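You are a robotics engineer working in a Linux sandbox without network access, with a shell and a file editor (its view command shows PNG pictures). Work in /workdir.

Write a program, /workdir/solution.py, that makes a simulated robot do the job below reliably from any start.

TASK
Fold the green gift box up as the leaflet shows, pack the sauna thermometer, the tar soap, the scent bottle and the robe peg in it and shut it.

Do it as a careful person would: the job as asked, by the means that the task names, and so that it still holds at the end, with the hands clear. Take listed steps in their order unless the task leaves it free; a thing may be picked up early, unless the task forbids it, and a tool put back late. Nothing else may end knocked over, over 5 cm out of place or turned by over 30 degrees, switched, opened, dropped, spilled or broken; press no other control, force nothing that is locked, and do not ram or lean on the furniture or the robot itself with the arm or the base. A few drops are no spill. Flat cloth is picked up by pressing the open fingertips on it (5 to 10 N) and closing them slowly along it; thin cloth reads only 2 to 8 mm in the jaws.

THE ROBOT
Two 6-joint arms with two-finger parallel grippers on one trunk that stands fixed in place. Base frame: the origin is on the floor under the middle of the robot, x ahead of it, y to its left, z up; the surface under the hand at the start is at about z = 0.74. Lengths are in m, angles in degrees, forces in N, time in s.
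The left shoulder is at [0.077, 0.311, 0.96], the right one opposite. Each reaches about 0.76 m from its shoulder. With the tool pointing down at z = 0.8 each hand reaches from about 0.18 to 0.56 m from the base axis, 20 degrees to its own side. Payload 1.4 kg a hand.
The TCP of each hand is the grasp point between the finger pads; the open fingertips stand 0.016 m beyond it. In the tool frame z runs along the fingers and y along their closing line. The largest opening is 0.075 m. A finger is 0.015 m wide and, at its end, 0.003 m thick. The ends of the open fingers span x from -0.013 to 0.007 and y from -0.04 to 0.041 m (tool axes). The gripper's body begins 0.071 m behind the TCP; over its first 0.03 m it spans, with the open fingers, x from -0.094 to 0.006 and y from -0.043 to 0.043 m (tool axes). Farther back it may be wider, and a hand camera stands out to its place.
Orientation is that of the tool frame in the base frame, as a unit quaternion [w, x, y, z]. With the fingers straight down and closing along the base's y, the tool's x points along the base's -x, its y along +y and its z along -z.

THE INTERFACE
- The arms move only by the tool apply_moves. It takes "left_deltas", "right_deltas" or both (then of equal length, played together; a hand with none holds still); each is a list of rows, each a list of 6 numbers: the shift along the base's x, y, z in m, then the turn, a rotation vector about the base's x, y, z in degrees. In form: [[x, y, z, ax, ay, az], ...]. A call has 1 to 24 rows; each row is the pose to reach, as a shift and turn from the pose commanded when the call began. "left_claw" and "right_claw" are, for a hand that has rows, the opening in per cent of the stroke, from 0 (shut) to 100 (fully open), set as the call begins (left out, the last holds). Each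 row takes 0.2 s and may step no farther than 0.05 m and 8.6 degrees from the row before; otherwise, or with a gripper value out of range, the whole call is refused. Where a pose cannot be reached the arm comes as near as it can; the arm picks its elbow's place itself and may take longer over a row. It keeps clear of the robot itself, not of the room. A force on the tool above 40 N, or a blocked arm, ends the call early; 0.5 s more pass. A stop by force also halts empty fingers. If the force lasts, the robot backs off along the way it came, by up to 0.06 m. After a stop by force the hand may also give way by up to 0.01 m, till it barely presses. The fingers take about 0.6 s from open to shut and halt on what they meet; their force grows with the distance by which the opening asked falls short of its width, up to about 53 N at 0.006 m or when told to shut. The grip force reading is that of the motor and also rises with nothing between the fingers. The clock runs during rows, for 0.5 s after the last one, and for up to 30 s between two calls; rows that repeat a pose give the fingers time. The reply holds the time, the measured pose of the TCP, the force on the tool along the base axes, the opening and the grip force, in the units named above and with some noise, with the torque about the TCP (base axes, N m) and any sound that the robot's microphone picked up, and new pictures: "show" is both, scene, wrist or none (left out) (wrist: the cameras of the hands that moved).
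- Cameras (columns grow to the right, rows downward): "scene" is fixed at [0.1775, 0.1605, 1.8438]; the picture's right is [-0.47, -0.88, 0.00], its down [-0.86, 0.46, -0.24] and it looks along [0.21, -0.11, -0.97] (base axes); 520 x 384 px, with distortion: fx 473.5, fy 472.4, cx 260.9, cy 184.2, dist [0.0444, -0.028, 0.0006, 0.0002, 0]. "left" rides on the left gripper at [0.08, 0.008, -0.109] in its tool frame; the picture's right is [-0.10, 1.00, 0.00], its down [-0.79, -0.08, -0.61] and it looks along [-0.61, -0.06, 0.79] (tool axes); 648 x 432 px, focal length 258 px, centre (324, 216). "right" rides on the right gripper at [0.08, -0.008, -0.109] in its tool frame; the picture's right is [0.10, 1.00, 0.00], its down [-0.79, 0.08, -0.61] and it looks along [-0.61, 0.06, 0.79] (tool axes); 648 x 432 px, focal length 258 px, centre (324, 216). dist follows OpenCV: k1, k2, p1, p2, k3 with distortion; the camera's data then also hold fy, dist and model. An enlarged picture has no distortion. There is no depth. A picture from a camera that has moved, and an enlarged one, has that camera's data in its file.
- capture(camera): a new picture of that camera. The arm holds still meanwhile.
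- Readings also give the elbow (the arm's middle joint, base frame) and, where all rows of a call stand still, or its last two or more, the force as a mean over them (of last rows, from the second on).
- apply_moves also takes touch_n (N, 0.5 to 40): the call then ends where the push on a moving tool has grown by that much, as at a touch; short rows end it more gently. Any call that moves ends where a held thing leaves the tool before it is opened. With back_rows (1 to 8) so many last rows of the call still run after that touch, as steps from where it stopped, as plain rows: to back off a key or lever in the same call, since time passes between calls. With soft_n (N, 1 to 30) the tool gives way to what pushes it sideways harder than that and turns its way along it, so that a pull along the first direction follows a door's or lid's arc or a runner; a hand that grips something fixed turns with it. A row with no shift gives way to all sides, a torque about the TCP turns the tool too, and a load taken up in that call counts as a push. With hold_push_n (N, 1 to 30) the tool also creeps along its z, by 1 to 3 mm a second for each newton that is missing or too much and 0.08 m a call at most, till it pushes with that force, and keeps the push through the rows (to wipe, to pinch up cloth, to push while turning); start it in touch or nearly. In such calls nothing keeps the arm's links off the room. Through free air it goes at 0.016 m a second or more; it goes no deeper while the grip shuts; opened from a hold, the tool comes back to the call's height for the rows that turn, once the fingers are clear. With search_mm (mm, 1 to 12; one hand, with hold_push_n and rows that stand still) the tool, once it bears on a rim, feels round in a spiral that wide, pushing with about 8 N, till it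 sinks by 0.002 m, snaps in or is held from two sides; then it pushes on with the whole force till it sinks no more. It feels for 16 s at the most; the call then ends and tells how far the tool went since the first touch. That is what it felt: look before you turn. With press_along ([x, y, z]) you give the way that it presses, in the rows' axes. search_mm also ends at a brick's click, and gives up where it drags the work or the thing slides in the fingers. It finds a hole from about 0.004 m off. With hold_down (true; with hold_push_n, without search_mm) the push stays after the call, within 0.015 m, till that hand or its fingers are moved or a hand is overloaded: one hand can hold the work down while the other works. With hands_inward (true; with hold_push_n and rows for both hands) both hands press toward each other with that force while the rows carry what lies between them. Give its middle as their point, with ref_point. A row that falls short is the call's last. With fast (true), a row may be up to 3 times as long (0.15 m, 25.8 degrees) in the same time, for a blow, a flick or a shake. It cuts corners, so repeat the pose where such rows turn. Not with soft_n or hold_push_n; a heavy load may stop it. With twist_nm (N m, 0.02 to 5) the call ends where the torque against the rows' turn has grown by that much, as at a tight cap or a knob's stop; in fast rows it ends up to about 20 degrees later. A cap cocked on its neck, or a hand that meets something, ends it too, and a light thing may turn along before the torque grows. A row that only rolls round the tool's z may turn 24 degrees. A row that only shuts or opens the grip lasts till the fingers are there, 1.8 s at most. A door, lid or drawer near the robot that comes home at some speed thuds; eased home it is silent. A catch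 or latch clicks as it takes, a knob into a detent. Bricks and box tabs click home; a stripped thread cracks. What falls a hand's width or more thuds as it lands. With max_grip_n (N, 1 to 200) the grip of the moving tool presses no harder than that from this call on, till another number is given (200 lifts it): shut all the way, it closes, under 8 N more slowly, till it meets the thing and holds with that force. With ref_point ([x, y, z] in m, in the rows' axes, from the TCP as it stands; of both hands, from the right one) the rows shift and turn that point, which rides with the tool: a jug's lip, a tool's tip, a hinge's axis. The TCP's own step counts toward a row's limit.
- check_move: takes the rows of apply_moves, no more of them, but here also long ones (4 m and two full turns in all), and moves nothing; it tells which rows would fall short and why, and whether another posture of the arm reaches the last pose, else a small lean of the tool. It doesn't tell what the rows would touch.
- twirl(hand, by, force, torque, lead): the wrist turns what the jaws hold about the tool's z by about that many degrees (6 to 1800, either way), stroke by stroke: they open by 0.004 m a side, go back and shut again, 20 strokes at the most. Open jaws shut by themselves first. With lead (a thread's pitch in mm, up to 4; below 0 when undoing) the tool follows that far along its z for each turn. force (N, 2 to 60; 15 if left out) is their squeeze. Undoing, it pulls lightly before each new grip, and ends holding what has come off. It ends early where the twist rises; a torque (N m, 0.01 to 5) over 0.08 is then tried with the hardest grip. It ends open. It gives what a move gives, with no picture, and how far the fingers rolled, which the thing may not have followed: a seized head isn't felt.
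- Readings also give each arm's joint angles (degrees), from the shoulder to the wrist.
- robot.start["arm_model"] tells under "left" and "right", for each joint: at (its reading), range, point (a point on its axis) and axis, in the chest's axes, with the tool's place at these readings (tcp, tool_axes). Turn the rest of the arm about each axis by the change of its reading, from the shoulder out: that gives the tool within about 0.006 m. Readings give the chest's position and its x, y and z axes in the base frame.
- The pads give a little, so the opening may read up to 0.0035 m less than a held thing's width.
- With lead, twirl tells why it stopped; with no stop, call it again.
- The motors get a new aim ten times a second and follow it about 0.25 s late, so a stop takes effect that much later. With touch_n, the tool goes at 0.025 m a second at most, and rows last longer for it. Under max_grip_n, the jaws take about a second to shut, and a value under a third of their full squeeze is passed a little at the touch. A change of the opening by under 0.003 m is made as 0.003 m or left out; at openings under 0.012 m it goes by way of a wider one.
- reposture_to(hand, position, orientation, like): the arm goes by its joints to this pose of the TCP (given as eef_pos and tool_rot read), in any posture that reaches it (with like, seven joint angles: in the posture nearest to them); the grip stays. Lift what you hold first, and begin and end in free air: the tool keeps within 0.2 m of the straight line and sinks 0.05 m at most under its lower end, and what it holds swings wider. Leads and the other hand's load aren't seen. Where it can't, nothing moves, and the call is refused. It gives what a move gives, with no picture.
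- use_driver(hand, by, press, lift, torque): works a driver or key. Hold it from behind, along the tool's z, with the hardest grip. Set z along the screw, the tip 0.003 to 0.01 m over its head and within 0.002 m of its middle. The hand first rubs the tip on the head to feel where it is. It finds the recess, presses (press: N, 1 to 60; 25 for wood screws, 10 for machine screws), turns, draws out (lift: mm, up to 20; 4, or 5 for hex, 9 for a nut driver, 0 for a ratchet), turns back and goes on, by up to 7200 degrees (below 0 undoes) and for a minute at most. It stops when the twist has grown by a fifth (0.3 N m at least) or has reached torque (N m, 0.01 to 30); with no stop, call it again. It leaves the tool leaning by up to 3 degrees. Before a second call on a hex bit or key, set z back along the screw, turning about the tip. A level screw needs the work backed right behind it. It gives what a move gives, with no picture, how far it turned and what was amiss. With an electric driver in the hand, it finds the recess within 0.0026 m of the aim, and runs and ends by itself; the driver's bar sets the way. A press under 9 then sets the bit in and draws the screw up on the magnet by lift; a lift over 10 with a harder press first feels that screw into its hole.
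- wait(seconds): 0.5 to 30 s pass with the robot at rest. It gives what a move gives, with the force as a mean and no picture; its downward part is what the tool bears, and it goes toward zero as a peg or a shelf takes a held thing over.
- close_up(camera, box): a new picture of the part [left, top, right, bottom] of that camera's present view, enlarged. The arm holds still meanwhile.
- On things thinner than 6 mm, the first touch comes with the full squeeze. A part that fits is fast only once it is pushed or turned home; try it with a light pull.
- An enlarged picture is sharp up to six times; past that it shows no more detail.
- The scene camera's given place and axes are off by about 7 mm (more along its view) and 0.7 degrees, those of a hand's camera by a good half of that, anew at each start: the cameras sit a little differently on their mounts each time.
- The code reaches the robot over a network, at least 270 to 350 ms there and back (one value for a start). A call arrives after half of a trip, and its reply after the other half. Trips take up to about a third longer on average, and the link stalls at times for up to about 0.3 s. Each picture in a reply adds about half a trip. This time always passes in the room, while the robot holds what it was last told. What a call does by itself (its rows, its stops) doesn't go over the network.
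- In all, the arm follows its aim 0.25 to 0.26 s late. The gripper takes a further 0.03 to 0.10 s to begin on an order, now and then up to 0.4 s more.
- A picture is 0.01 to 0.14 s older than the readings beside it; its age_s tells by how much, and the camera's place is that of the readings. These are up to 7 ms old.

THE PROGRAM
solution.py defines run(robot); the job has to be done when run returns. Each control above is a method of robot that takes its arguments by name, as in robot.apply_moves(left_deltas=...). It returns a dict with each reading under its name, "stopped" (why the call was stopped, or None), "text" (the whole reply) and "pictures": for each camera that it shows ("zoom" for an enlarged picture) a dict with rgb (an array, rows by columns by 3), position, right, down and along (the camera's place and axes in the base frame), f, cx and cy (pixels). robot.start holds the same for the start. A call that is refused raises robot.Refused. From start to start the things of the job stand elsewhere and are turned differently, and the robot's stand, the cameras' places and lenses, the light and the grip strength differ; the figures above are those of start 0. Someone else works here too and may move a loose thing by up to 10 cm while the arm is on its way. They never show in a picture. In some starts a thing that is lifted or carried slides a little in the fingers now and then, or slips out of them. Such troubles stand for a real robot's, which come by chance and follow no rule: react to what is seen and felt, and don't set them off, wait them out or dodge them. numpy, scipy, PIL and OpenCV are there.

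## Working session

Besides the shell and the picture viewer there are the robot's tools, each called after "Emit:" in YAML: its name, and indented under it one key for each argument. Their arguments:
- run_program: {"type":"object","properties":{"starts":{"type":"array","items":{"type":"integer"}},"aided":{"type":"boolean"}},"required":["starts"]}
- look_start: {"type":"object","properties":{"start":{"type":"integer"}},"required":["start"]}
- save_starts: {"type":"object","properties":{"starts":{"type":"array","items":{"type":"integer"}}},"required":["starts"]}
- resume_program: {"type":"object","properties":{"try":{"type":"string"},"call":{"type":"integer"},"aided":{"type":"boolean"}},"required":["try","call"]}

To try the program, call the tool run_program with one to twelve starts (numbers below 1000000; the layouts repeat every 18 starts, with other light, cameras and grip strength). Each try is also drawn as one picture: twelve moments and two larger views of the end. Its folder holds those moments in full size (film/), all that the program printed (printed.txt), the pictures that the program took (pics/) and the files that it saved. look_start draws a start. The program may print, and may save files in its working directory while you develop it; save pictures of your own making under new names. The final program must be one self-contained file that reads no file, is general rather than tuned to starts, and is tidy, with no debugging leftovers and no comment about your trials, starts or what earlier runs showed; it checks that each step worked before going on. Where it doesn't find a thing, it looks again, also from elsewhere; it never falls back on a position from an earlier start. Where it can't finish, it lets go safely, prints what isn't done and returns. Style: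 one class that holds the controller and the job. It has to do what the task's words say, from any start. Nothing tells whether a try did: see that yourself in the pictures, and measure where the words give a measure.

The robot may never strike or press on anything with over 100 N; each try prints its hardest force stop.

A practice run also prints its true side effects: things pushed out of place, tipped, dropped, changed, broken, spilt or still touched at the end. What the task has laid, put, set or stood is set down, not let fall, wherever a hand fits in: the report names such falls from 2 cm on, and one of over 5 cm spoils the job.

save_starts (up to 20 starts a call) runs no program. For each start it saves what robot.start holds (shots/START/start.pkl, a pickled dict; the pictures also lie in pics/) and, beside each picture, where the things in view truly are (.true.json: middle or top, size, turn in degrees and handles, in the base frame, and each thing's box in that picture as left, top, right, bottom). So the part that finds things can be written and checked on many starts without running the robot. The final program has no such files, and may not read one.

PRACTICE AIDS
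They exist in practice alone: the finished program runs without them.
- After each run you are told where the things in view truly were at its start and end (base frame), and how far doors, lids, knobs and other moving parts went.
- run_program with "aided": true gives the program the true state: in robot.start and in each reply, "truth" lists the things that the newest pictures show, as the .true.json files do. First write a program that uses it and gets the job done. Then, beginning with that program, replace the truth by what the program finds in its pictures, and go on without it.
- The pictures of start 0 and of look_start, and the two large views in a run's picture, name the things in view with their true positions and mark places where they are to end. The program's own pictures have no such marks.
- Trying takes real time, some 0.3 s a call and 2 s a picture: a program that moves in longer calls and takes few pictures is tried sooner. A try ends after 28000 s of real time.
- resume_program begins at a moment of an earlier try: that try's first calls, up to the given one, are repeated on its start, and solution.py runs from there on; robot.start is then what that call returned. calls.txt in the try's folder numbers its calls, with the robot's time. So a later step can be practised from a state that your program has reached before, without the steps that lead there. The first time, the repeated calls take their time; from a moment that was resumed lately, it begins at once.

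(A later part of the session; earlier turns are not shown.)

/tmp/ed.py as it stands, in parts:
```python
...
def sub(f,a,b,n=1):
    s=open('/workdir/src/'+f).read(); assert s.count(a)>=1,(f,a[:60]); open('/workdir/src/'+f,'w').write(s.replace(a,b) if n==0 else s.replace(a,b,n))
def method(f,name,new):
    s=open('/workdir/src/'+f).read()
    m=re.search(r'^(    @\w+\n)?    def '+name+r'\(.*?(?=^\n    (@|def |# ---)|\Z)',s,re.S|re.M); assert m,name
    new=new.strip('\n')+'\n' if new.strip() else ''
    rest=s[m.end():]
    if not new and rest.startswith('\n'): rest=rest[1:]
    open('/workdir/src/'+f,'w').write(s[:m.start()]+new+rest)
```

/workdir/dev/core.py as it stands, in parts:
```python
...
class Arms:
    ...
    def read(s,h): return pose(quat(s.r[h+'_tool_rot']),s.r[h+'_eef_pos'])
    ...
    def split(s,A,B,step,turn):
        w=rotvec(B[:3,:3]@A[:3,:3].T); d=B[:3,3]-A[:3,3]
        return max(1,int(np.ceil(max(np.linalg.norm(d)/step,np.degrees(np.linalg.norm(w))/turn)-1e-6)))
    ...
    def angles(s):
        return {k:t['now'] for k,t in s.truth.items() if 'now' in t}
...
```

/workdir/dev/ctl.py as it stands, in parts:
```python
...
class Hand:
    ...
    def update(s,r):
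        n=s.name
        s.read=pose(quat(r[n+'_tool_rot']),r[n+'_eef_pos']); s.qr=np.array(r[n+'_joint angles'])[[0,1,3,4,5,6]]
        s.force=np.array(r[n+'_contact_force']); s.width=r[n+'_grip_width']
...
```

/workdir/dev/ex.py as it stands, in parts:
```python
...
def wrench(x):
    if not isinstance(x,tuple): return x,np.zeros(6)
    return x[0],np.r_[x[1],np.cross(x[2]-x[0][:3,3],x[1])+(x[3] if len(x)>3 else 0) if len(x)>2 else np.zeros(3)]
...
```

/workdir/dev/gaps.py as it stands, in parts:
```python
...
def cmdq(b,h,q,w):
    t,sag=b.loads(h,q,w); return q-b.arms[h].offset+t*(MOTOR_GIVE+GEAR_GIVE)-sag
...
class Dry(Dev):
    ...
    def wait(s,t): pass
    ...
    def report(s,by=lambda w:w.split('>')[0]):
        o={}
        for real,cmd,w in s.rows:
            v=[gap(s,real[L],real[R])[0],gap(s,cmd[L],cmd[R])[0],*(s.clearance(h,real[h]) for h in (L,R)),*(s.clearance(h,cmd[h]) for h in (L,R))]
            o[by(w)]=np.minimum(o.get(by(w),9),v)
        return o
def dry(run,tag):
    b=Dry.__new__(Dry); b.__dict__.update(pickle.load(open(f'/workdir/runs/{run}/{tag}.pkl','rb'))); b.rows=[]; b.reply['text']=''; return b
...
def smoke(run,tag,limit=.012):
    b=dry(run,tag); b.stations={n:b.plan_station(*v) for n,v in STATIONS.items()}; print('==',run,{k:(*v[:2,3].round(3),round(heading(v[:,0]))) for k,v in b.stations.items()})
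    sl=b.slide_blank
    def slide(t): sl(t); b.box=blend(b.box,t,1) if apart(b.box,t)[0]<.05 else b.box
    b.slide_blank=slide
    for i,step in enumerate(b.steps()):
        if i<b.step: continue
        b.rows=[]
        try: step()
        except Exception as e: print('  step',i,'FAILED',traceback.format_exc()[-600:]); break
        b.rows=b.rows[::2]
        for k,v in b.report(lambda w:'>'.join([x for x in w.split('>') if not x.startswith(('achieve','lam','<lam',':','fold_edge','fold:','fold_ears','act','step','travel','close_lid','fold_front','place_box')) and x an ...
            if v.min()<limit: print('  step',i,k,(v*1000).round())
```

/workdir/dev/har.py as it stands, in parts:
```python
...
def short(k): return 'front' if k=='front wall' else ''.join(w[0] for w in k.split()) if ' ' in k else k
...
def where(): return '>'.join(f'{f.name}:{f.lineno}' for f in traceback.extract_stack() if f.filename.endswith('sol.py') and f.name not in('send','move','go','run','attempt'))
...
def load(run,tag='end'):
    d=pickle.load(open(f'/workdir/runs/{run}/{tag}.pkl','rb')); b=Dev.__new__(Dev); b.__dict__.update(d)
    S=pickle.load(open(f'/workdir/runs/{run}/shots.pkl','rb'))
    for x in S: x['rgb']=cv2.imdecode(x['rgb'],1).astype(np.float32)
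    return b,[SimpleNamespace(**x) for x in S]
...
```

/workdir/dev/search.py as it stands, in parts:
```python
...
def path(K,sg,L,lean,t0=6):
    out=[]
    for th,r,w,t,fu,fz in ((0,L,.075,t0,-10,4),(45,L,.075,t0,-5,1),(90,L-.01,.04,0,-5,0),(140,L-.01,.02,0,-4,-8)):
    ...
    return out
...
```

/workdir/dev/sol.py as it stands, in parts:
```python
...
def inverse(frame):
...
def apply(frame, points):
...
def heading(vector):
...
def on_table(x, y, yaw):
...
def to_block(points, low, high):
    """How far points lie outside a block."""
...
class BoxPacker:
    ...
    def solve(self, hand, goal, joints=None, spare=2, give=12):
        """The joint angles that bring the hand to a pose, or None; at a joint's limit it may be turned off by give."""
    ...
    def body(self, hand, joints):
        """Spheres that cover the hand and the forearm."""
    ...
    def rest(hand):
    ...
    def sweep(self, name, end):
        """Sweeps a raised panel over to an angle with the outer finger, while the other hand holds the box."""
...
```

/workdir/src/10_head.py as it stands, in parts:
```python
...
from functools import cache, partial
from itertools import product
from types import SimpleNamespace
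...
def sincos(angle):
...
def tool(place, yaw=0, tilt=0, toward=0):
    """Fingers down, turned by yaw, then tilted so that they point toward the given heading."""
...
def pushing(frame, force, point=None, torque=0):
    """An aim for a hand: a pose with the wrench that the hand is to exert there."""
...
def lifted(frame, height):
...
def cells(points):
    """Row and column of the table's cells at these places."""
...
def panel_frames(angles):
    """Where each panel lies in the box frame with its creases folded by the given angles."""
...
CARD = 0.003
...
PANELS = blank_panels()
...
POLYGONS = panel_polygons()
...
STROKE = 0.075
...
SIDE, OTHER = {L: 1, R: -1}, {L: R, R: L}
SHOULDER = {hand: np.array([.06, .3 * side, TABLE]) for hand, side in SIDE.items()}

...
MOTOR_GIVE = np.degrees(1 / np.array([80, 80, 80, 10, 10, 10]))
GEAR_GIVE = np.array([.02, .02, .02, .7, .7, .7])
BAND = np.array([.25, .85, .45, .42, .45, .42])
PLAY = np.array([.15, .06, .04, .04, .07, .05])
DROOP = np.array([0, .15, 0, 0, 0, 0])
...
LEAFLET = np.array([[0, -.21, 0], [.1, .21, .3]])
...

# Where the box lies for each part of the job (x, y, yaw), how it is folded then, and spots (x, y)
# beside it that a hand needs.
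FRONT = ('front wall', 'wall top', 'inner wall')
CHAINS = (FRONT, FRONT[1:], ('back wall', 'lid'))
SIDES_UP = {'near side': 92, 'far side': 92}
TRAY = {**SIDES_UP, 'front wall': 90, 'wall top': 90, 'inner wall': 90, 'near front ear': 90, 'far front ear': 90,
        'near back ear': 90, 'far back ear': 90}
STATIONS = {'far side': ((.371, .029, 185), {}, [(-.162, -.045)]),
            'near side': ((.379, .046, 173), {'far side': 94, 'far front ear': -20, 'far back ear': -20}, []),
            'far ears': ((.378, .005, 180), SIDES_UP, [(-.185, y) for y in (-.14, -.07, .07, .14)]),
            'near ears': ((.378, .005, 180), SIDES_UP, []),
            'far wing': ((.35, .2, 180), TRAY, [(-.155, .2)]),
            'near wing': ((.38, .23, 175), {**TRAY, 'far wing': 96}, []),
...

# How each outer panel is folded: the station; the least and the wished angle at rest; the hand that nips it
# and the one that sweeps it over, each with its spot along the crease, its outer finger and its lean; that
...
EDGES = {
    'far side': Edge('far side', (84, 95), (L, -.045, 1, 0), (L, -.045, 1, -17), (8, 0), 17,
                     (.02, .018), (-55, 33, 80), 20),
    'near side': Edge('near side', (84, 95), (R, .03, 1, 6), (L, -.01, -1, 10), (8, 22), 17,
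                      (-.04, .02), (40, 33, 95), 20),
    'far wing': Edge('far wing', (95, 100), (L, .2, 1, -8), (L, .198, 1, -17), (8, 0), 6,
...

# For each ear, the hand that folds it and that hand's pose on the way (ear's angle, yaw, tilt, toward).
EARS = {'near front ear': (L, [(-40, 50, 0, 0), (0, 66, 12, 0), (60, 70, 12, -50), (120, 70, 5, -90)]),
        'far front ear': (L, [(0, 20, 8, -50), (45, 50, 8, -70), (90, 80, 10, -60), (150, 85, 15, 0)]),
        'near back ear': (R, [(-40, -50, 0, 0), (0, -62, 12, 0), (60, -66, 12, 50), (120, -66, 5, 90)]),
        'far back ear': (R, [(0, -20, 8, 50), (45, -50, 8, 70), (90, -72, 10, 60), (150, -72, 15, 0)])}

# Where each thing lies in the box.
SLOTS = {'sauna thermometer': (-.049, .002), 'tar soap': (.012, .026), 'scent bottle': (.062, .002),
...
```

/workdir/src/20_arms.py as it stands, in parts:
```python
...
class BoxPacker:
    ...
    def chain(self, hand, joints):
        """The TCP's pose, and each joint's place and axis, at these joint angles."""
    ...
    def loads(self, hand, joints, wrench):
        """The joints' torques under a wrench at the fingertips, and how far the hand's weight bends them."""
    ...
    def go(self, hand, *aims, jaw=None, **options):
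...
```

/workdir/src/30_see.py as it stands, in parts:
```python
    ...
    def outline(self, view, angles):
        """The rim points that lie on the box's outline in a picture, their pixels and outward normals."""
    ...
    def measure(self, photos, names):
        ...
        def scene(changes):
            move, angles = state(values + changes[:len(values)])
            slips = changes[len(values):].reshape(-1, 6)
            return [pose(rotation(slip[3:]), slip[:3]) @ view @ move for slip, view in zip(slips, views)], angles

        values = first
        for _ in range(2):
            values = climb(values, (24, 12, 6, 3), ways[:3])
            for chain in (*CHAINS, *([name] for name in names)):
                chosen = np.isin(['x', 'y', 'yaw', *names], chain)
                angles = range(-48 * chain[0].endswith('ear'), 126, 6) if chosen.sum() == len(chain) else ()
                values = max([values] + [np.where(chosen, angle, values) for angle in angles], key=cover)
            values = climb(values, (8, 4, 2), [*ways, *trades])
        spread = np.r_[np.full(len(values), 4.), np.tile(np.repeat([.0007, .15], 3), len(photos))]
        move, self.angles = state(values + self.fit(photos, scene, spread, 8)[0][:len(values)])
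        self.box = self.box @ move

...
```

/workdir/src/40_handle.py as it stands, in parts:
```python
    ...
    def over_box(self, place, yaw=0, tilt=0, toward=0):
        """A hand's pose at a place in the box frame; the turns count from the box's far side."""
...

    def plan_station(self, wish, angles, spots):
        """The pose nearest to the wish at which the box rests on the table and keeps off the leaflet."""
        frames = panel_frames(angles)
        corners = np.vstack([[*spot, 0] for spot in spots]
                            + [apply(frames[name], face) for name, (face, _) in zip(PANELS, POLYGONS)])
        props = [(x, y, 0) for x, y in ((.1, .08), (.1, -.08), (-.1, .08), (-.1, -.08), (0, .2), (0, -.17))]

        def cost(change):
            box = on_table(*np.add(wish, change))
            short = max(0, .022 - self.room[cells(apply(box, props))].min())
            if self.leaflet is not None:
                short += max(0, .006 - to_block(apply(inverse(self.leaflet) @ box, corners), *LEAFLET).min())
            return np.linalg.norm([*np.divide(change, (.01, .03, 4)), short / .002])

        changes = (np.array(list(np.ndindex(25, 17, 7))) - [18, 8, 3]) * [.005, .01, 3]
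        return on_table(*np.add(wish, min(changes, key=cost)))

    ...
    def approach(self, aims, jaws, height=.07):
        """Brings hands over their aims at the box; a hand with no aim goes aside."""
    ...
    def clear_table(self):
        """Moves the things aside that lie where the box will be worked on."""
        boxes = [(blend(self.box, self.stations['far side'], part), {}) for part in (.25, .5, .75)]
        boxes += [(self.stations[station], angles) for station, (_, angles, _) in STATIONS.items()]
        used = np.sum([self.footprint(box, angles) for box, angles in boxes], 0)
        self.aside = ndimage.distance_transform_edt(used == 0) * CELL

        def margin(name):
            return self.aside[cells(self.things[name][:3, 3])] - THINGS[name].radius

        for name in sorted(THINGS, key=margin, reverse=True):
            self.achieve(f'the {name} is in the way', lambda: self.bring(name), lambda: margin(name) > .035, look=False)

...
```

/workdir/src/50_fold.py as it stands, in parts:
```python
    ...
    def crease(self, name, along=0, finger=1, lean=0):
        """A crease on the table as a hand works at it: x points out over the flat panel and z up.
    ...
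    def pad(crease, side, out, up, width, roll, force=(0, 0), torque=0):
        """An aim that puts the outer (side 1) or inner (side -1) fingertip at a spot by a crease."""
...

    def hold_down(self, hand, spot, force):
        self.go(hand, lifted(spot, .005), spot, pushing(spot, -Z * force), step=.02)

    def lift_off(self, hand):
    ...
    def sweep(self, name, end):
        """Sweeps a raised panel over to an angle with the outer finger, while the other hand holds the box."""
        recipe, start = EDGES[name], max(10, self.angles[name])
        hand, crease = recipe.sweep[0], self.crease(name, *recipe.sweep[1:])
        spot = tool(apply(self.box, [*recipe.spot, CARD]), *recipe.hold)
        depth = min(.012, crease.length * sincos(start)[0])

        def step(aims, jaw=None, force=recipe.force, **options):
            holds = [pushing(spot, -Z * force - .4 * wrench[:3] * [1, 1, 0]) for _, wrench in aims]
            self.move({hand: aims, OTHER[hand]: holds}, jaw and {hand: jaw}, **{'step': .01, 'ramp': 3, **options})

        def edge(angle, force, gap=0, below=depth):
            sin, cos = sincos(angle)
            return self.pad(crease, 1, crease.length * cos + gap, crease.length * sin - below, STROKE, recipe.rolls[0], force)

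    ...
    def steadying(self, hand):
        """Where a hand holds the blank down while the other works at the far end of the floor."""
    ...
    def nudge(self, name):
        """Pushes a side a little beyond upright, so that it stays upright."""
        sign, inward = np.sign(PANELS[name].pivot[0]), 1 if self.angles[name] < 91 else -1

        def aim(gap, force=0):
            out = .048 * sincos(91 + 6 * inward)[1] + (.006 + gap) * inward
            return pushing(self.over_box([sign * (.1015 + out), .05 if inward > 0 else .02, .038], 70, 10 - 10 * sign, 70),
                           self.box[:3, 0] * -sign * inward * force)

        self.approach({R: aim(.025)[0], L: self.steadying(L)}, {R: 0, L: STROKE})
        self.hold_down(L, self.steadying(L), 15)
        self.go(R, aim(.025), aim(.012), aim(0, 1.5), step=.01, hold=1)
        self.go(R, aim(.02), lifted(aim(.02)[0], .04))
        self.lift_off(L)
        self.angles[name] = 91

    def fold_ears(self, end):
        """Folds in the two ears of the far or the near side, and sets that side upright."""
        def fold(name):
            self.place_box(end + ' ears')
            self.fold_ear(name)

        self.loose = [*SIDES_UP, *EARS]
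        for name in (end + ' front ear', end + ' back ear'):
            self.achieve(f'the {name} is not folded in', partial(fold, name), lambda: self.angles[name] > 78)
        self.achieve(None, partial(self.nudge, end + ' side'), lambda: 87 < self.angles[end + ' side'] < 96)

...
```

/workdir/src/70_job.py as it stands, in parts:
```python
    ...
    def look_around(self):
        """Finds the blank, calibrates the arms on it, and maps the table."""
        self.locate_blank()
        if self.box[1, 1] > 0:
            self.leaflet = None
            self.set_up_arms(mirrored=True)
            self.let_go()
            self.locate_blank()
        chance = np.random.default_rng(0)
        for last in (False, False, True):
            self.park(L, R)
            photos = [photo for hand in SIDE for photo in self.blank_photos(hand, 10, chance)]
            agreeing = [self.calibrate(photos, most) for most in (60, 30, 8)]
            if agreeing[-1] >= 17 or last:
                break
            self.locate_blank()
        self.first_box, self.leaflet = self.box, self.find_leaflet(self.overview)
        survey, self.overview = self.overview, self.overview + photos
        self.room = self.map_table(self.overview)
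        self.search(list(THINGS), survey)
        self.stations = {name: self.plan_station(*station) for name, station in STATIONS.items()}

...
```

```bash
cd /workdir; N=60 tools/lg 098 | head -62; grep -n "def raise_front" dev/sol.py; grep -n "def roll_front" dev/sol.py
```

```text
== 098_start1
[360 833s] roll21 87 82 10 94 91 94 92 b [1 0] l[1 3 29]w0
[361 835s] roll22 87 82 11 94 91 94 92 b [1 0] l[3 2 30]w0
[362 837s] roll23 87 82 11 94 91 94 92 b [1 0] l[2 -3 27]w16
[363 838s] roll20 89 75 7 94 91 94 92 b [1 0] l[0 3 29]w0
[364 840s] roll21 89 77 8 94 91 94 92 b [1 1] l[0 2 29]w0
[365 842s] roll22 88 79 9 94 91 94 92 b [1 1] l[2 1 30]w0
[366 844s] roll23 88 79 9 94 91 94 92 b [1 1] l[1 -5 27]w16
[367 846s] roll20 88 76 7 94 91 94 92 b [1 1] l[0 3 28]w0
[368 847s] roll21 88 78 8 94 91 94 92 b [1 1] l[0 2 29]w0
[369 849s] roll22 88 80 9 94 91 94 92 b [1 0] l[1 1 30]w0
[370 851s] roll23 88 79 9 94 91 94 92 b [1 1] l[0 -5 27]w16
[371 853s] roll20 89 75 7 94 91 94 92 b [1 0] l[0 2 28]w0
[372 854s] roll21 89 76 7 94 91 94 92 b [1 1] l[0 0 29]w0
[373 856s] roll22 88 76 7 94 91 94 92 b [1 1] l[1 0 30]w0
[374 858s] roll23 89 76 7 94 91 94 92 b [1 0] l[0 -6 28]w16
[375 860s] roll26 89 75 7 94 91 94 92 b [1 1] l[-1 -11 29]w24
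[376 861s] roll27 81 53 7 94 91 94 92 b [1 1] l[2 -10 -2]w24
[377 864s] roll28 76 55 7 94 91 94 92 b [1 5] r[3 0 1]w0
[380 868s] seen 0.380,-0.044,180 e-1,-0,-0.1 front=51 wt=47 iw=7
[382 875s] check err -5,2,-0.8
[384 878s] shif09 51 47 7 94 90 94 92 b [1 0] l[0 1 0]w30
[385 882s] shif10 50 47 7 94 90 90 92 b [-1 0] l[1 -1 -2]w2
[386 884s] shif11 50 47 7 94 90 88 92 b [0 -45] l[-1 1 0]w2
[387 886s] shif13 50 47 7 94 90 88 92 b [-3 3] l[-1 0 0]w28
[388 888s] shif14 50 47 7 94 90 88 92 b [-3 3] l[-1 -1 0]w28
[391 892s] seen 0.381,0.002,179 e-0,1,0.0 
[393 900s] check err 5,2,0.1
[395 904s] rais99 50 47 7 94 90 88 92 b [0 -1] r[1 -2 -1]w0
[396 906s] rais00 86 58 8 94 90 88 92 b [0 -1] l[0 9 3]w0
[397 908s] rais02 81 72 11 94 90 88 92 b [0 -1] l[-1 6 -3]w0
[398 909s] rais03 47 88 13 94 90 88 92 b [0 -1] l[-1 11 1]w46
[399 910s] roll16 41 104 14 94 90 89 92 b [0 -1] l[-1 3 2]w46
[400 912s] roll16 38 106 14 92 90 89 92 b [0 -1] l[-1 0 6]w46
[401 913s] roll16 17 116 14 87 90 92 92 b [0 -1] l[-1 -14 -1]w42
[402 915s] roll16 -0 106 11 87 90 92 92 b [0 -2] l[4 -33 -11]w43
[403 916s] roll16 5 86 8 87 90 92 92 b [0 -1] l[8 -42 -10]w37
[404 917s] roll16 9 81 8 87 90 92 92 b [0 -1] l[9 -44 -9]w29
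[405 918s] roll17 10 81 8 87 90 92 92 b [0 -1] l[9 -43 -6]w20
[406 921s] roll18 9 86 7 87 90 92 92 b [0 -1] l[10 -51 -4]w2
[407 923s] roll20 14 71 4 87 90 92 92 b [0 -1] l[10 -48 -6]w2
[408 924s] roll21 9 88 4 87 90 92 92 b [0 -1] l[10 -50 -9]w2
[409 926s] roll22 -0 108 5 87 90 92 92 b [0 -1] l[12 -50 -15]w2
[410 929s] roll23 22 84 5 88 90 92 92 b [0 -1] l[10 -36 3]w16
[411 930s] roll20 16 72 1 88 90 92 92 b [0 -1] l[11 -47 -1]w2
[412 932s] roll21 4 92 4 88 90 92 92 b [0 -1] l[11 -49 -10]w2
[413 934s] roll22 -0 107 6 88 90 92 92 b [0 -1] l[12 -49 -13]w2
[414 936s] roll23 20 87 5 88 90 92 92 b [0 -1] l[11 -36 2]w17
[415 937s] roll20 14 74 -0 88 90 92 92 b [0 0] l[11 -47 -2]w2
[416 939s] roll21 4 92 4 88 90 92 92 b [0 0] l[11 -49 -10]w2
[417 941s] roll22 -0 107 6 88 90 92 92 b [0 0] l[13 -48 -13]w2
[418 943s] roll23 20 87 5 88 90 92 92 b [0 0] l[10 -36 2]w17
[419 944s] roll20 14 74 0 88 90 92 92 b [0 0] l[11 -47 -3]w2
[420 946s] roll21 5 92 3 88 90 92 92 b [0 0] l[11 -48 -10]w2
[421 948s] roll22 -0 108 5 88 90 92 92 b [0 0] l[13 -48 -13]w2
[422 950s] roll23 21 87 4 88 90 92 92 b [0 0] l[11 -35 3]w17
[423 952s] roll26 24 84 4 88 90 92 92 b [0 0] l[10 -32 4]w24
[424 953s] roll27 47 69 4 88 90 91 92 b [1 0] l[3 -10 -2]w24
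[425 956s] roll28 30 68 4 88 90 91 92 b [1 20] r[3 0 0]w0
[428 960s] seen 0.381,-0.020,180 e0,-1,-0.0 front=24 wt=62(+25) iw=4(+83)
sol.Unfinished: the front wall is not locked

1485:    def raise_front(self):
1511:    def roll_front(self):
```

```bash
cd /workdir; N=200 tools/lg 098 | head -38; ls runs/098_start1 runs/098_start1/pics runs/098_start1/film | head -60
```

```text
== 098_start1
[325 759s] nip:95 -0 -0 0 94 91 94 92 b [0 0] l[6 -2 -1]w75
[326 760s] nip:96 -0 0 0 94 91 94 92 b [0 -1] l[7 -3 -1]w73
[327 762s] nip:97 -0 0 0 94 90 94 92 b [1 -2] l[6 -4 -1]w70
[328 764s] nip:99 -0 28 14 94 90 94 92 b [0 -1] l[5 -5 0]w58
[329 767s] nip:01 -0 8 -0 94 90 94 92 b [0 1] l[0 -1 0]w75
[332 772s] seen 0.380,0.002,180 e-1,-1,0.0 wt=8(-4) iw=-0(+7)
[336 782s] hook61 0 8 -0 94 90 94 92 b [0 1] r[1 -2 0]w0
[337 785s] hook62 2 11 2 94 90 94 92 b [0 1] l[2 4 1]w75
[338 788s] hook63 59 19 6 94 90 94 92 b [0 1] l[3 3 1]w75
[339 791s] lift81 27 11 2 94 90 94 92 b [0 1] l[0 0 0]w75
[340 794s] lift82 27 11 2 94 90 94 92 b [1 1] r[2 -2 -1]w0
[343 798s] seen 0.380,0.003,180 e-1,-1,0.0 front=27 wt=11 iw=2
[347 809s] rais99 27 11 2 94 90 94 92 b [1 1] r[1 -2 0]w0
[348 814s] rais00 81 18 6 94 90 94 92 b [1 0] l[2 7 4]w0
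[349 815s] rais02 91 24 9 94 91 94 92 b [1 1] l[2 6 1]w0
[350 817s] rais03 91 47 14 94 94 94 92 b [1 1] l[2 4 -1]w47
[351 818s] roll16 91 64 14 94 94 94 92 b [1 1] l[1 1 -4]w47
[352 819s] roll16 90 70 18 94 91 94 92 b [1 1] l[1 0 -2]w47
[353 821s] roll16 90 73 19 94 91 94 92 b [1 1] l[1 0 6]w43
[354 822s] roll16 90 73 19 94 91 94 92 b [1 1] l[0 1 15]w43
[355 824s] roll16 89 75 18 94 91 94 92 b [1 1] l[-1 3 23]w35
[356 825s] roll16 89 76 17 94 91 94 92 b [1 0] l[0 5 28]w29
[357 827s] roll17 88 77 15 94 91 94 92 b [1 0] l[0 5 32]w20
[358 830s] roll18 86 82 11 94 91 94 92 b [1 1] l[1 0 34]w0
[359 831s] roll20 86 82 10 94 91 94 92 b [1 1] l[1 4 28]w0
[360 833s] roll21 87 82 10 94 91 94 92 b [1 0] l[1 3 29]w0
[361 835s] roll22 87 82 11 94 91 94 92 b [1 0] l[3 2 30]w0
[362 837s] roll23 87 82 11 94 91 94 92 b [1 0] l[2 -3 27]w16
[363 838s] roll20 89 75 7 94 91 94 92 b [1 0] l[0 3 29]w0
[364 840s] roll21 89 77 8 94 91 94 92 b [1 1] l[0 2 29]w0
[365 842s] roll22 88 79 9 94 91 94 92 b [1 1] l[2 1 30]w0
[366 844s] roll23 88 79 9 94 91 94 92 b [1 1] l[1 -5 27]w16
[367 846s] roll20 88 76 7 94 91 94 92 b [1 1] l[0 3 28]w0
[368 847s] roll21 88 78 8 94 91 94 92 b [1 1] l[0 2 29]w0
[369 849s] roll22 88 80 9 94 91 94 92 b [1 0] l[1 1 30]w0
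[370 851s] roll23 88 79 9 94 91 94 92 b [1 1] l[0 -5 27]w16
[371 853s] roll20 89 75 7 94 91 94 92 b [1 0] l[0 2 28]w0
runs/098_start1:
calls.txt
end.pkl
film
film.png
log.txt
pics
printed.txt
solution.py

runs/098_start1/film:
00_0s.png
01_41s.png
02_83s.png
03_112s.png
04_161s.png
05_259s.png
06_363s.png
07_508s.png
08_706s.png
09_780s.png
10_876s.png
11_962s.png

runs/098_start1/pics:
369_left.json
369_left.png
371_right.json
371_right.png
372_scene.json
372_scene.png
379_right.json
379_right.png
380_left.json
380_left.png
382_right.json
382_right.png
383_scene.json
383_scene.png
390_right.json
390_right.png
391_left.json
391_left.png
393_right.json
393_right.png
394_scene.json
394_scene.png
428_right.json
428_right.png
429_left.json
429_left.png
431_right.json
431_right.png
432_scene.json
432_scene.png
439_right.json
439_right.png
440_left.json
440_left.png
442_right.json
```

```bash
cd /workdir; cat > /tmp/q.py <<'EOF'
import sys,glob; sys.path.insert(0,'/workdir/dev')
from har import *
for r in sorted(glob.glob('runs/0[89]*/shots.pkl')):
    try: S=pickle.load(open(r,'rb'))
    except Exception: continue
    last=None
    for x in S:
        if 'tangles' in x and ('raise_front' in x['where'] or 'press_front' in x['where'] or 'shut_lid' in x['where']):
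            a=x['tangles']; print(r[5:16],x['n'],[w for w in ('raise_front','press_front','shut_lid') if w in x['where']][0],' '.join(f'{short(k)}={a[k]:.0f}' for k in a if abs(a[k])>.5), '| bel ns,fs',round(x['angles']['near side']),round(x['angles']['far side']))
EOF
tools/py /tmp/q.py | cut -c1-200
```

```text
090_start0/ 571 shut_lid front=89 wt=90 iw=89 flap=57 ns=91 nfe=90 nbe=91 nw=99 fs=91 ffe=89 fbe=88 fw=100 | bel ns,fs 91 91
090_start0/ 592 shut_lid front=89 wt=88 iw=91 bw=90 lid=68 flap=57 ns=91 nfe=90 nbe=91 nw=99 fs=91 ffe=89 fbe=90 fw=100 | bel ns,fs 91 91
093_start0/ 585 shut_lid front=89 wt=89 iw=90 bw=15 flap=56 ns=91 nfe=90 nbe=91 nw=99 fs=91 ffe=89 fbe=88 fw=100 | bel ns,fs 91 91
093_start0/ 596 shut_lid front=89 wt=88 iw=91 bw=9 lid=21 flap=58 ns=91 nfe=90 nbe=92 nw=99 fs=91 ffe=89 fbe=89 fw=100 | bel ns,fs 91 91
093_start0/ 608 shut_lid front=89 wt=88 iw=91 bw=5 lid=22 flap=57 ns=91 nfe=90 nbe=92 nw=99 fs=91 ffe=89 fbe=89 fw=98 | bel ns,fs 91 91
093_start0/ 619 shut_lid front=89 wt=88 iw=91 bw=5 lid=25 flap=57 ns=91 nfe=90 nbe=92 nw=99 fs=91 ffe=89 fbe=89 fw=98 | bel ns,fs 91 91
093_start0/ 631 shut_lid front=89 wt=88 iw=91 bw=5 lid=25 flap=57 ns=91 nfe=90 nbe=92 nw=99 fs=91 ffe=89 fbe=89 fw=98 | bel ns,fs 91 91
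093_start0/ 642 shut_lid front=89 wt=89 iw=90 bw=4 lid=28 flap=57 ns=91 nfe=90 nbe=92 nw=99 fs=91 ffe=89 fbe=89 fw=98 | bel ns,fs 91 91
093_start0/ 654 shut_lid front=89 wt=89 iw=90 bw=4 lid=27 flap=54 ns=91 nfe=90 nbe=92 nw=99 fs=91 ffe=89 fbe=89 fw=98 | bel ns,fs 91 91
093_start0/ 665 shut_lid front=89 wt=90 iw=89 bw=3 lid=29 flap=54 ns=91 nfe=90 nbe=92 nw=99 fs=91 ffe=89 fbe=89 fw=98 | bel ns,fs 91 91
093_start0/ 677 shut_lid front=89 wt=90 iw=89 bw=4 lid=28 flap=53 ns=91 nfe=90 nbe=92 nw=97 fs=91 ffe=89 fbe=89 fw=98 | bel ns,fs 91 91
093_start0/ 688 shut_lid front=89 wt=92 iw=87 bw=2 lid=30 flap=53 ns=91 nfe=90 nbe=92 nw=97 fs=91 ffe=89 fbe=89 fw=98 | bel ns,fs 91 91
095_start0/ 585 shut_lid front=89 wt=88 iw=91 bw=15 flap=57 ns=91 nfe=90 nbe=91 nw=99 fs=91 ffe=89 fbe=88 fw=100 | bel ns,fs 91 91
095_start0/ 596 shut_lid front=89 wt=95 iw=84 bw=90 lid=68 flap=57 ns=91 nfe=90 nbe=91 nw=99 fs=91 ffe=89 fbe=90 fw=100 | bel ns,fs 91 91
097_start1/ 343 raise_front front=27 wt=11 iw=2 fs=92 ffe=90 fbe=90 ns=94 nfe=94 nbe=-40 | bel ns,fs 95 92
097_start1/ 389 raise_front front=50 wt=48 iw=6 fs=92 ffe=90 fbe=90 ns=89 nfe=94 nbe=-40 nw=1 | bel ns,fs 95 92
097_start1/ 435 raise_front front=24 wt=64 iw=5 fs=92 ffe=90 fbe=90 ns=89 nfe=88 nbe=-40 nw=1 | bel ns,fs 95 92
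097_start1/ 459 raise_front front=48 wt=64 iw=5 fs=91 ffe=91 fbe=90 ns=91 nfe=88 nbe=-40 nw=1 | bel ns,fs 95 92
097_start1/ 541 raise_front front=24 wt=38 iw=1 fs=90 ffe=91 fbe=90 ns=87 nfe=93 nbe=-40 nw=1 | bel ns,fs 95 92
097_start1/ 587 raise_front front=14 wt=38 iw=1 fs=90 ffe=91 fbe=90 ns=89 nfe=93 nbe=-40 nw=1 | bel ns,fs 95 92
097_start14 250 raise_front front=27 wt=10 iw=2 ns=92 nfe=91 nbe=-43 fs=91 ffe=92 fbe=90 | bel ns,fs 92 91
097_start14 274 raise_front front=90 wt=80 iw=99 ns=92 nfe=90 nbe=-43 fs=91 ffe=90 fbe=90 | bel ns,fs 92 91
097_start14 300 raise_front front=90 wt=81 iw=98 ns=92 nfe=90 nbe=-43 fs=92 ffe=90 fbe=87 | bel ns,fs 92 91
097_start14 326 press_front front=90 wt=81 iw=98 ns=92 nfe=90 nbe=-43 fs=92 ffe=90 fbe=83 | bel ns,fs 92 91
097_start14 580 shut_lid front=89 wt=83 iw=96 bw=17 lid=-1 flap=53 ns=92 nfe=90 nbe=-43 nw=101 fs=90 ffe=90 fbe=87 fw=99 | bel ns,fs 92 91
097_start14 590 shut_lid front=89 wt=83 iw=96 bw=89 lid=70 flap=53 ns=92 nfe=90 nbe=-43 nw=101 fs=90 ffe=90 fbe=90 fw=99 | bel ns,fs 92 91
097_start2/ 261 raise_front front=26 wt=11 iw=2 ns=92 nfe=92 nbe=-42 fs=91 ffe=93 fbe=90 | bel ns,fs 92 91
097_start2/ 285 press_front front=90 wt=82 iw=98 ns=92 nfe=90 nbe=-42 fs=91 ffe=90 fbe=89 | bel ns,fs 92 91
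097_start2/ 486 shut_lid front=90 wt=80 iw=99 bw=15 flap=56 ns=92 nfe=90 nbe=-42 nw=99 fs=91 ffe=90 fbe=89 fw=96 | bel ns,fs 92 91
097_start2/ 496 shut_lid front=90 wt=81 iw=98 bw=89 lid=69 flap=55 ns=92 nfe=90 nbe=-42 nw=99 fs=91 ffe=90 fbe=90 fw=96 | bel ns,fs 92 91
097_start2/ 508 shut_lid front=90 wt=81 iw=98 bw=47 lid=37 flap=55 ns=91 nfe=90 nbe=-42 nw=99 fs=91 ffe=90 fbe=90 fw=96 | bel ns,fs 92 91
097_start2/ 517 shut_lid front=90 wt=81 iw=98 bw=89 lid=52 flap=55 ns=91 nfe=90 nbe=-42 nw=99 fs=91 ffe=90 fbe=90 fw=95 | bel ns,fs 92 91
097_start2/ 529 shut_lid front=90 wt=81 iw=98 bw=48 lid=38 flap=55 ns=91 nfe=90 nbe=-43 nw=99 fs=91 ffe=90 fbe=90 fw=95 | bel ns,fs 92 91
097_start2/ 538 shut_lid front=90 wt=81 iw=98 bw=89 lid=53 flap=55 ns=91 nfe=90 nbe=-43 nw=99 fs=91 ffe=90 fbe=90 fw=95 | bel ns,fs 92 91
097_start2/ 550 shut_lid front=90 wt=81 iw=98 bw=48 lid=38 flap=55 ns=91 nfe=90 nbe=-43 nw=99 fs=91 ffe=90 fbe=90 fw=95 | bel ns,fs 92 91
097_start2/ 559 shut_lid front=90 wt=82 iw=97 bw=89 lid=52 flap=55 ns=91 nfe=90 nbe=-43 nw=99 fs=91 ffe=90 fbe=90 fw=94 | bel ns,fs 92 91
097_start2/ 571 shut_lid front=90 wt=82 iw=97 bw=48 lid=38 flap=55 ns=91 nfe=90 nbe=-43 nw=99 fs=91 ffe=90 fbe=90 fw=94 | bel ns,fs 92 91
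097_start2/ 580 shut_lid front=89 wt=83 iw=96 bw=89 lid=53 flap=54 ns=91 nfe=90 nbe=-43 nw=99 fs=91 ffe=90 fbe=90 fw=94 | bel ns,fs 92 91
```

```bash
cd /workdir; cat > dev/keys.py <<'EOF'
from gaps import *
def rows_of(b,station,angles,act):
    """aims (hand, pose in box frame, wrench in box frame, where) of an action"""
    b.box=on_table(*STATIONS[station][0]); b.angles=dict.fromkeys(PANELS,0.); b.angles.update(STATIONS[station][1]); b.angles.update(angles); b.rows=[]; lf=b.leaflet; b.leaflet=None
    for h in SIDE: b.arms[h].joints=b.solve(h,b.rest(h))
    out=[]; mv=b.move
    def move(ways,*a,**k):
        if 'travel' not in where():
            for h,w in ways.items():
                for aim in w:
                    T,F=aim if isinstance(aim,tuple) else (aim,np.zeros(6))
                    out.append((h,inverse(b.box)@T,(F.reshape(2,3)@b.box[:3,:3]).ravel(),where()))
        mv(ways,*a,**k)
    b.move=move; act(); del b.move; b.leaflet=lf
    return out
def plat(b,h,q):
    s=b.body(h,q); return (to_block(s[:,:3],np.array([-.2,-.44,.8]),np.array([.16,.44,.85]))-s[:,3]).min()
def leaf(b,h,q):
    s=b.body(h,q); return (to_block(apply(inverse(b.leaflet),s[:,:3]),*LEAFLET)-s[:,3]).min()
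def margins(b,rows,B):
    o=[]
    for h,T,F,w in rows:
        q=b.solve(h,B@T,spare=3,give=0)
        if q is None: o.append((-.1,-.1,-.1)); continue
        F=(F.reshape(2,3)@B[:3,:3].T).ravel(); c=cmdq(b,h,q,F)
        o.append((plat(b,h,c),leaf(b,h,q),(155-q[2])/1000))
    return np.array(o)
ACTS={'far side':lambda b:[({},lambda:b.nip('far side',*EDGES['far side'].nip)),({'far side':13},lambda:b.sweep('far side',160))],
 'near side':lambda b:[({},lambda:b.nip('near side',*EDGES['near side'].nip)),({'near side':13},lambda:b.sweep('near side',160))],
 'far ears':lambda b:[({k:-42},partial(b.fold_ear,k)) for k in ('far front ear','far back ear')]+[({'far side':a},partial(b.nudge,'far side')) for a in (80,96)],
 'near ears':lambda b:[({k:-42},partial(b.fold_ear,k)) for k in ('near front ear','near back ear')]+[({'near side':a},partial(b.nudge,'near side')) for a in (80,96)],
 'far wing':lambda b:[({},lambda:b.nip('far wing',*EDGES['far wing'].nip)),({'far wing':13},lambda:b.sweep('far wing',165))],
 'near wing':lambda b:[({},lambda:b.nip('near wing',*EDGES['near wing'].nip)),({'near wing':13},lambda:b.sweep('near wing',165)),({},lambda:b.nip('flap',*EDGES['flap'].nip)),({'flap':13},lambda:b.sweep('flap',100))]}
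EOF
cat > /tmp/q.py <<'EOF'
import sys,time; sys.path.insert(0,'/workdir/dev')
from keys import *
b=dry('097_start3','s2'); print(b.leaflet[:3,3],heading(b.leaflet[:,1])-90)
for st in ACTS:
    for ang,act in ACTS[st](b):
        rows=rows_of(b,st,ang,act); t=time.time(); M=margins(b,rows,on_table(*STATIONS[st][0]))
        print(st,ang,len(rows),f'{(time.time()-t)/len(rows)*1000:.1f}ms',*[f"{n} {M[:,i].min()*1000:.0f} #{M[:,i].argmin()}{rows[M[:,i].argmin()][0][0]}" for i,n in enumerate(('plat','leaf','reach'))])
EOF
tools/py /tmp/q.py
```

```text
[ 0.5   -0.024  0.74 ] 7.5
far side {} 12 1.6ms plat 179 #8l leaf -33 #1l reach 57 #8l
far side {'far side': 13} 45 1.6ms plat 72 #2r leaf -34 #4l reach 32 #0r
near side {} 12 1.7ms plat 22 #2r leaf 124 #8r reach 71 #1r
near side {'near side': 13} 45 1.1ms plat 21 #4l leaf 7 #43r reach 21 #3l
far ears {'far front ear': -42} 24 1.5ms plat -100 #17l leaf -100 #17l reach -100 #17l
far ears {'far back ear': -42} 24 1.6ms plat 131 #2l leaf -61 #3r reach 35 #1l
far ears {'far side': 80} 10 1.7ms plat 131 #2l leaf -18 #3r reach 35 #1l
far ears {'far side': 96} 10 1.5ms plat 131 #2l leaf 2 #5r reach 35 #1l
near ears {'near front ear': -42} 24 1.3ms plat 18 #3l leaf 72 #22r reach 6 #7l
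near ears {'near back ear': -42} 24 1.4ms plat 19 #3r leaf 55 #22l reach 8 #7r
near ears {'near side': 80} 10 1.4ms plat 35 #3r leaf 55 #8l reach 35 #1l
near ears {'near side': 96} 10 1.3ms plat 55 #5r leaf 55 #8l reach 35 #1l
far wing {} 12 1.5ms plat 148 #8l leaf -4 #1l reach 58 #8l
far wing {'far wing': 13} 45 1.4ms plat 66 #2r leaf 1 #4l reach 22 #1r
near wing {} 12 1.4ms plat 18 #2r leaf 129 #8r reach 73 #1r
near wing {'near wing': 13} 45 1.2ms plat 20 #4l leaf 74 #43r reach 16 #33l
near wing {} 12 1.2ms plat 73 #2r leaf 59 #8r reach 56 #1r
near wing {'flap': 13} 37 1.1ms plat 77 #2l leaf 36 #35l reach 43 #1l
```

```bash
cd /workdir; cat > /tmp/e2.py <<'EOF'
import sys; sys.path.insert(0,'/workdir/dev')
from ed import *
sub('10_head.py','''# Where the box lies for each part of the job (x, y, yaw), how it is folded then, and spots (x, y)
# beside it that a hand needs.
''','''# Where the box best lies for each part of the job (x, y, yaw), and how it is folded then.
''')
s=open('/workdir/src/10_head.py').read(); a=s.index("STATIONS = {"); b=s.index("# How each outer panel")
s=s[:a]+'''STATIONS = {'far side': ((.371, .029, 185), {}),
            'near side': ((.379, .046, 173), {'far side': 94, 'far front ear': -40, 'far back ear': -40}),
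            'far ears': ((.38, .005, 180), {**SIDES_UP, **dict.fromkeys(EARS, -40)}),
            'near ears': ((.38, .005, 180), {**TRAY, **dict.fromkeys(FRONT, 0)}),
            'far wing': ((.35, .2, 180), TRAY),
            'near wing': ((.38, .23, 175), {**TRAY, 'far wing': 96}),
            'lid': ((.35, 0, 180), {**TRAY, 'far wing': 96, 'near wing': 96})}

'''+s[b:]
a=s.index("# For each ear, the hand"); b=s.index("# Where each thing lies"); ears=s[a:b]; s=s[:a]+s[b:]
a=s.index("# Where the box best lies"); s=s[:a-1]+ears+s[a:]
a=s.index("TRAY = {"); b=s.index("STATIONS = {")
s=s[:a]+"TRAY = {**SIDES_UP, **dict.fromkeys([*FRONT, *EARS], 90)}\n"+s[b:]
open('/workdir/src/10_head.py','w').write(s)
method('20_arms.py','command','''
    def ahead(self, hand, joints, wrench, lean=0):
        """The joint angles to ask for, so that the soft arm comes to the given ones and exerts the wrench."""
        torques, sag = self.loads(hand, joints, wrench)
        return joints - self.arms[hand].offset + torques * (MOTOR_GIVE + GEAR_GIVE) + (BAND + PLAY) * lean - sag - DROOP

    def command(self, hand, *aim):
        return self.chain(hand, self.ahead(hand, *aim))[0]
''')
method('20_arms.py','clearance','''
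    def off_platform(self, hand, joints):
        spheres = self.body(hand, joints)
        return (to_block(spheres[:, :3], *PLATFORM) - spheres[:, 3]).min()

    def off_leaflet(self, spheres):
        if self.leaflet is None:
            return 1
        return (to_block(apply(inverse(self.leaflet), spheres[:, :3]), *LEAFLET) - spheres[:, 3]).min()

    def clearance(self, hand, joints):
        return min(self.off_platform(hand, joints), self.off_leaflet(self.body(hand, joints)))
''')
sub('10_head.py',"SHOULDER = {hand","PLATFORM = np.array([[-.2, -.44, .8], [.16, .44, .85]])\nSHOULDER = {hand")
method('40_handle.py','plan_station','''
    def outermost_aims(self, station):
        """The hands and their aims that need the most room at a station."""
        for name, recipe in EDGES.items():
            if recipe.station == station:
                nip, sweep = self.crease(name, *recipe.nip[1:]), self.crease(name, *recipe.sweep[1:])
                yield recipe.nip[0], self.pad(nip, -1, -.018, CARD, STROKE, 3, (0, -22))
                yield recipe.sweep[0], self.pad(sweep, 1, sweep.length + .005, 0, STROKE, recipe.rolls[0], (-5, -1))
                yield OTHER[recipe.sweep[0]], pushing(self.holding(recipe), -Z * recipe.force)
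        for name, (hand, _) in EARS.items():
            if name.split()[0] + ' ears' == station:
                yield from ((hand, self.at_ear(name, *where)) for where in ((-45, 0, .022), (0,), (45,)))
                yield OTHER[hand], pushing(self.steadying(OTHER[hand]), -Z * 15)

    def lack_of_room(self, hand, aim):
        """How much room a hand lacks at an aim, to the leaflet, to the platform and in its own joints."""
        joints = self.solve(hand, aim[0], spare=5, give=3)
        if joints is None:
            return .05
        asked = self.ahead(hand, joints, aim[1])
        return max(0, .014 - self.off_leaflet(self.body(hand, joints)), .024 - self.off_platform(hand, asked),
                   (joints[2] - 150) / 500, (45 - joints[2]) / 1000)

    def plan_station(self, station):
        """The pose nearest to the wished one at which the box rests on the table and the hands have room."""
        (wish, angles), now = STATIONS[station], self.box
        frames = panel_frames(angles)
        corners = np.vstack([apply(frames[name], face) for name, (face, _) in zip(PANELS, POLYGONS)])
        props = [(x, y, 0) for x, y in ((.1, .08), (.1, -.08), (-.1, .08), (-.1, -.08), (0, .2), (0, -.17))]
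        changes = (np.array(list(np.ndindex(25, 21, 9))) - [16, 10, 4]) * [.005, .015, 4]
        costs = ((changes / (.01, .03, 4)) ** 2).sum(1)
        best, least = None, np.inf
        for cost, change in zip(np.sort(costs), changes[np.argsort(costs)]):
            self.box = on_table(*wish + change)
            lacks = chain([.022 - self.room[cells(apply(self.box, props))].min(),
                           .008 - self.off_leaflet(np.pad(apply(self.box, corners), ((0, 0), (0, 1))))],
                          starmap(self.lack_of_room, self.outermost_aims(station)))
            while cost < least and (lack := next(lacks, None)) is not None:
                cost += (max(lack, 0) / .0015) ** 2
            if cost < least:
                best, least = self.box, cost
        self.box = now
        return best
''')
sub('10_head.py',"from itertools import product","from itertools import chain, product, starmap")
sub('30_see.py',"for chain in (*CHAINS, *([name] for name in names)):","for group in (*CHAINS, *([name] for name in names)):")
sub('30_see.py',"np.isin(['x', 'y', 'yaw', *names], chain)","np.isin(['x', 'y', 'yaw', *names], group)")
sub('30_see.py',"range(-48 * chain[0].endswith('ear'), 126, 6) if chosen.sum() == len(chain)","range(-48 * (group[0] in EARS), 126, 6) if chosen.sum() == len(group)")
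sub('40_handle.py',"for station, (_, angles, _) in STATIONS.items()","for station, (_, angles) in STATIONS.items()")
sub('70_job.py',"{name: self.plan_station(*station) for name, station in STATIONS.items()}","{station: self.plan_station(station) for station in STATIONS}")
sub('50_fold.py',"        spot = tool(apply(self.box, [*recipe.spot, CARD]), *recipe.hold)\n        depth = min(.012, crease.length * sincos(start)[0])\n",
 "        spot, depth = self.holding(recipe), min(.012, crease.length * sincos(start)[0])\n")
sub('50_fold.py',"    def hold_down(self","""    def holding(self, recipe):
        return tool(apply(self.box, [*recipe.spot, CARD]), *recipe.hold)

    def hold_down(self""")
method('50_fold.py','fold_ear','''
    def at_ear(self, name, angle, force=0, gap=.006):
        """An aim for the shut fingertips on the outer face of an ear that is folded by an angle."""
        panel, postures = PANELS[name], np.transpose(EARS[name][1])
        frame = panel_frames({panel.parent: 90, name: angle})[name]
        spot = np.copysign([.1015 + np.interp(angle, (0, 70), (.012, .03)),
                            abs(panel.pivot[1]) + np.interp(angle, (10, 70), (.05, .038))], panel.outline[0])
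        turns = (np.interp(angle, postures[0], values) for values in postures[1:])
        return pushing(self.over_box(apply(frame, [*spot, -gap]), *turns), (self.box @ frame)[:3, 2] * force)

    def fold_ear(self, name):
        hand, aim = EARS[name][0], partial(self.at_ear, name)
        start, spot = min(self.angles[name] - 3, -45) if self.angles[name] < 40 else 0, self.steadying(OTHER[hand])
        self.approach({hand: aim(start, 0, .022)[0], OTHER[hand]: spot}, {hand: 0, OTHER[hand]: STROKE})
        self.hold_down(OTHER[hand], spot, 15)
        self.go(hand, aim(start, 0, .022), *map(aim, np.linspace(start, 0, 4)))
        self.go(hand, *(aim(angle, .7) for angle in (*range(15, 166, 15), 170)), step=.012)
        self.wait(2)
        self.go(hand, aim(140), lifted(aim(130)[0], .04))
        self.lift_off(OTHER[hand])
        self.angles[name] = 92
''')
sub('50_fold.py','"""Pushes a side a little beyond upright, so that it stays upright."""','"""Pushes a side upright, where the friction in its crease holds it."""')
sub('50_fold.py',"1 if self.angles[name] < 91 else -1","1 if self.angles[name] < 90 else -1")
sub('50_fold.py',"sincos(91 + 6 * inward)[1]","sincos(90 + 3 * inward)[1]")
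sub('50_fold.py',"        self.lift_off(L)\n        self.angles[name] = 91","        self.lift_off(L)\n        self.angles[name] = 90")
sub('50_fold.py',"lambda: 87 < self.angles[end + ' side'] < 96)","lambda: 86 < self.angles[end + ' side'] < 92.6, tries=3)")
EOF
python3 /tmp/e2.py; python3 dev/mk.py; sed -i 's/b.stations={n:b.plan_station(\*v) for n,v in STATIONS.items()}/b.stations={n:b.plan_station(n) for n in STATIONS}/' dev/gaps.py
cat > /tmp/q.py <<'EOF'
import sys,time; sys.path.insert(0,'/workdir/dev')
from keys import *
for run in ('097_start3','097_start14','097_start1','097_start2'):
  b=dry(run,'s2'); print(run,b.leaflet[:3,3],heading(b.leaflet[:,1])-90)
  for st in STATIONS:
    t=time.time(); B=b.plan_station(st); t=time.time()-t; b.box=B
    print('  ',st,B[:2,3].round(3),round(heading(B[:,0])%360),f'{t:.1f}s',[round(1000*b.lack_of_room(*a)) for a in b.outermost_aims(st)])
EOF
tools/py /tmp/q.py
```

```text
097_start3 [ 0.5   -0.024  0.74 ] 7.5
   far side [ 0.326 -0.031] 189 2.4s [1, 0, 0]
   near side [0.364 0.136] 173 1.2s [3, 4, 4]
   far ears [ 0.3  -0.13] 188 25.5s [0, 0, 0, 0, 3, 0, 0, 0]
   near ears [ 0.38  -0.055] 180 4.8s [5, 0, 0, 0, 5, 7, 0, 0]
   far wing [0.34 0.2 ] 176 0.5s [0, 0, 0]
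   near wing [0.38  0.305] 175 0.9s [1, 0, 0, 0, 0, 0]
   lid [0.35 0.  ] 180 0.4s []
097_start14 [ 0.548 -0.132  0.74 ] -7.499999999999986
   far side [0.366 0.029] 185 0.4s [0, 0, 0]
   near side [0.384 0.046] 173 0.5s [0, 0, 0]
   far ears [0.355 0.035] 172 3.5s [1, 0, 0, 0, 0, 0, 0, 0]
   near ears [0.41 0.05] 176 1.8s [0, 0, 0, 0, 0, 0, 0, 0]
   far wing [0.35  0.215] 180 0.4s [0, 0, 0]
   near wing [0.385 0.23 ] 179 0.4s [0, 0, 0, 0, 0, 0]
   lid [0.35 0.  ] 180 0.3s []
097_start1 [ 0.584 -0.016  0.74 ] 10.500000000000014
   far side [0.371 0.029] 185 0.4s [0, 0, 0]
   near side [0.399 0.016] 173 0.7s [1, 0, 0]
   far ears [ 0.36  -0.025] 184 1.2s [1, 0, 0, 0, 0, 0, 0, 0]
   near ears [0.4   0.005] 176 1.0s [2, 0, 0, 0, 0, 0, 0, 0]
   far wing [0.35  0.215] 180 0.4s [0, 0, 0]
   near wing [0.39 0.23] 183 0.7s [1, 0, 0, 0, 0, 0]
   lid [0.35 0.  ] 180 0.4s []
097_start2 [0.58  0.096 0.74 ] 1.5000000000000142
   far side [0.371 0.029] 185 0.4s [0, 0, 0]
   near side [0.389 0.061] 173 0.4s [0, 0, 0]
   far ears [0.365 0.005] 180 0.7s [0, 0, 0, 0, 0, 0, 0, 0]
   near ears [0.4   0.005] 176 0.9s [0, 0, 0, 0, 0, 0, 0, 0]
   far wing [0.35  0.215] 180 0.4s [0, 0, 0]
   near wing [0.39  0.245] 179 0.6s [1, 0, 0, 0, 0, 0]
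   lid [0.35 0.  ] 180 0.4s []
```

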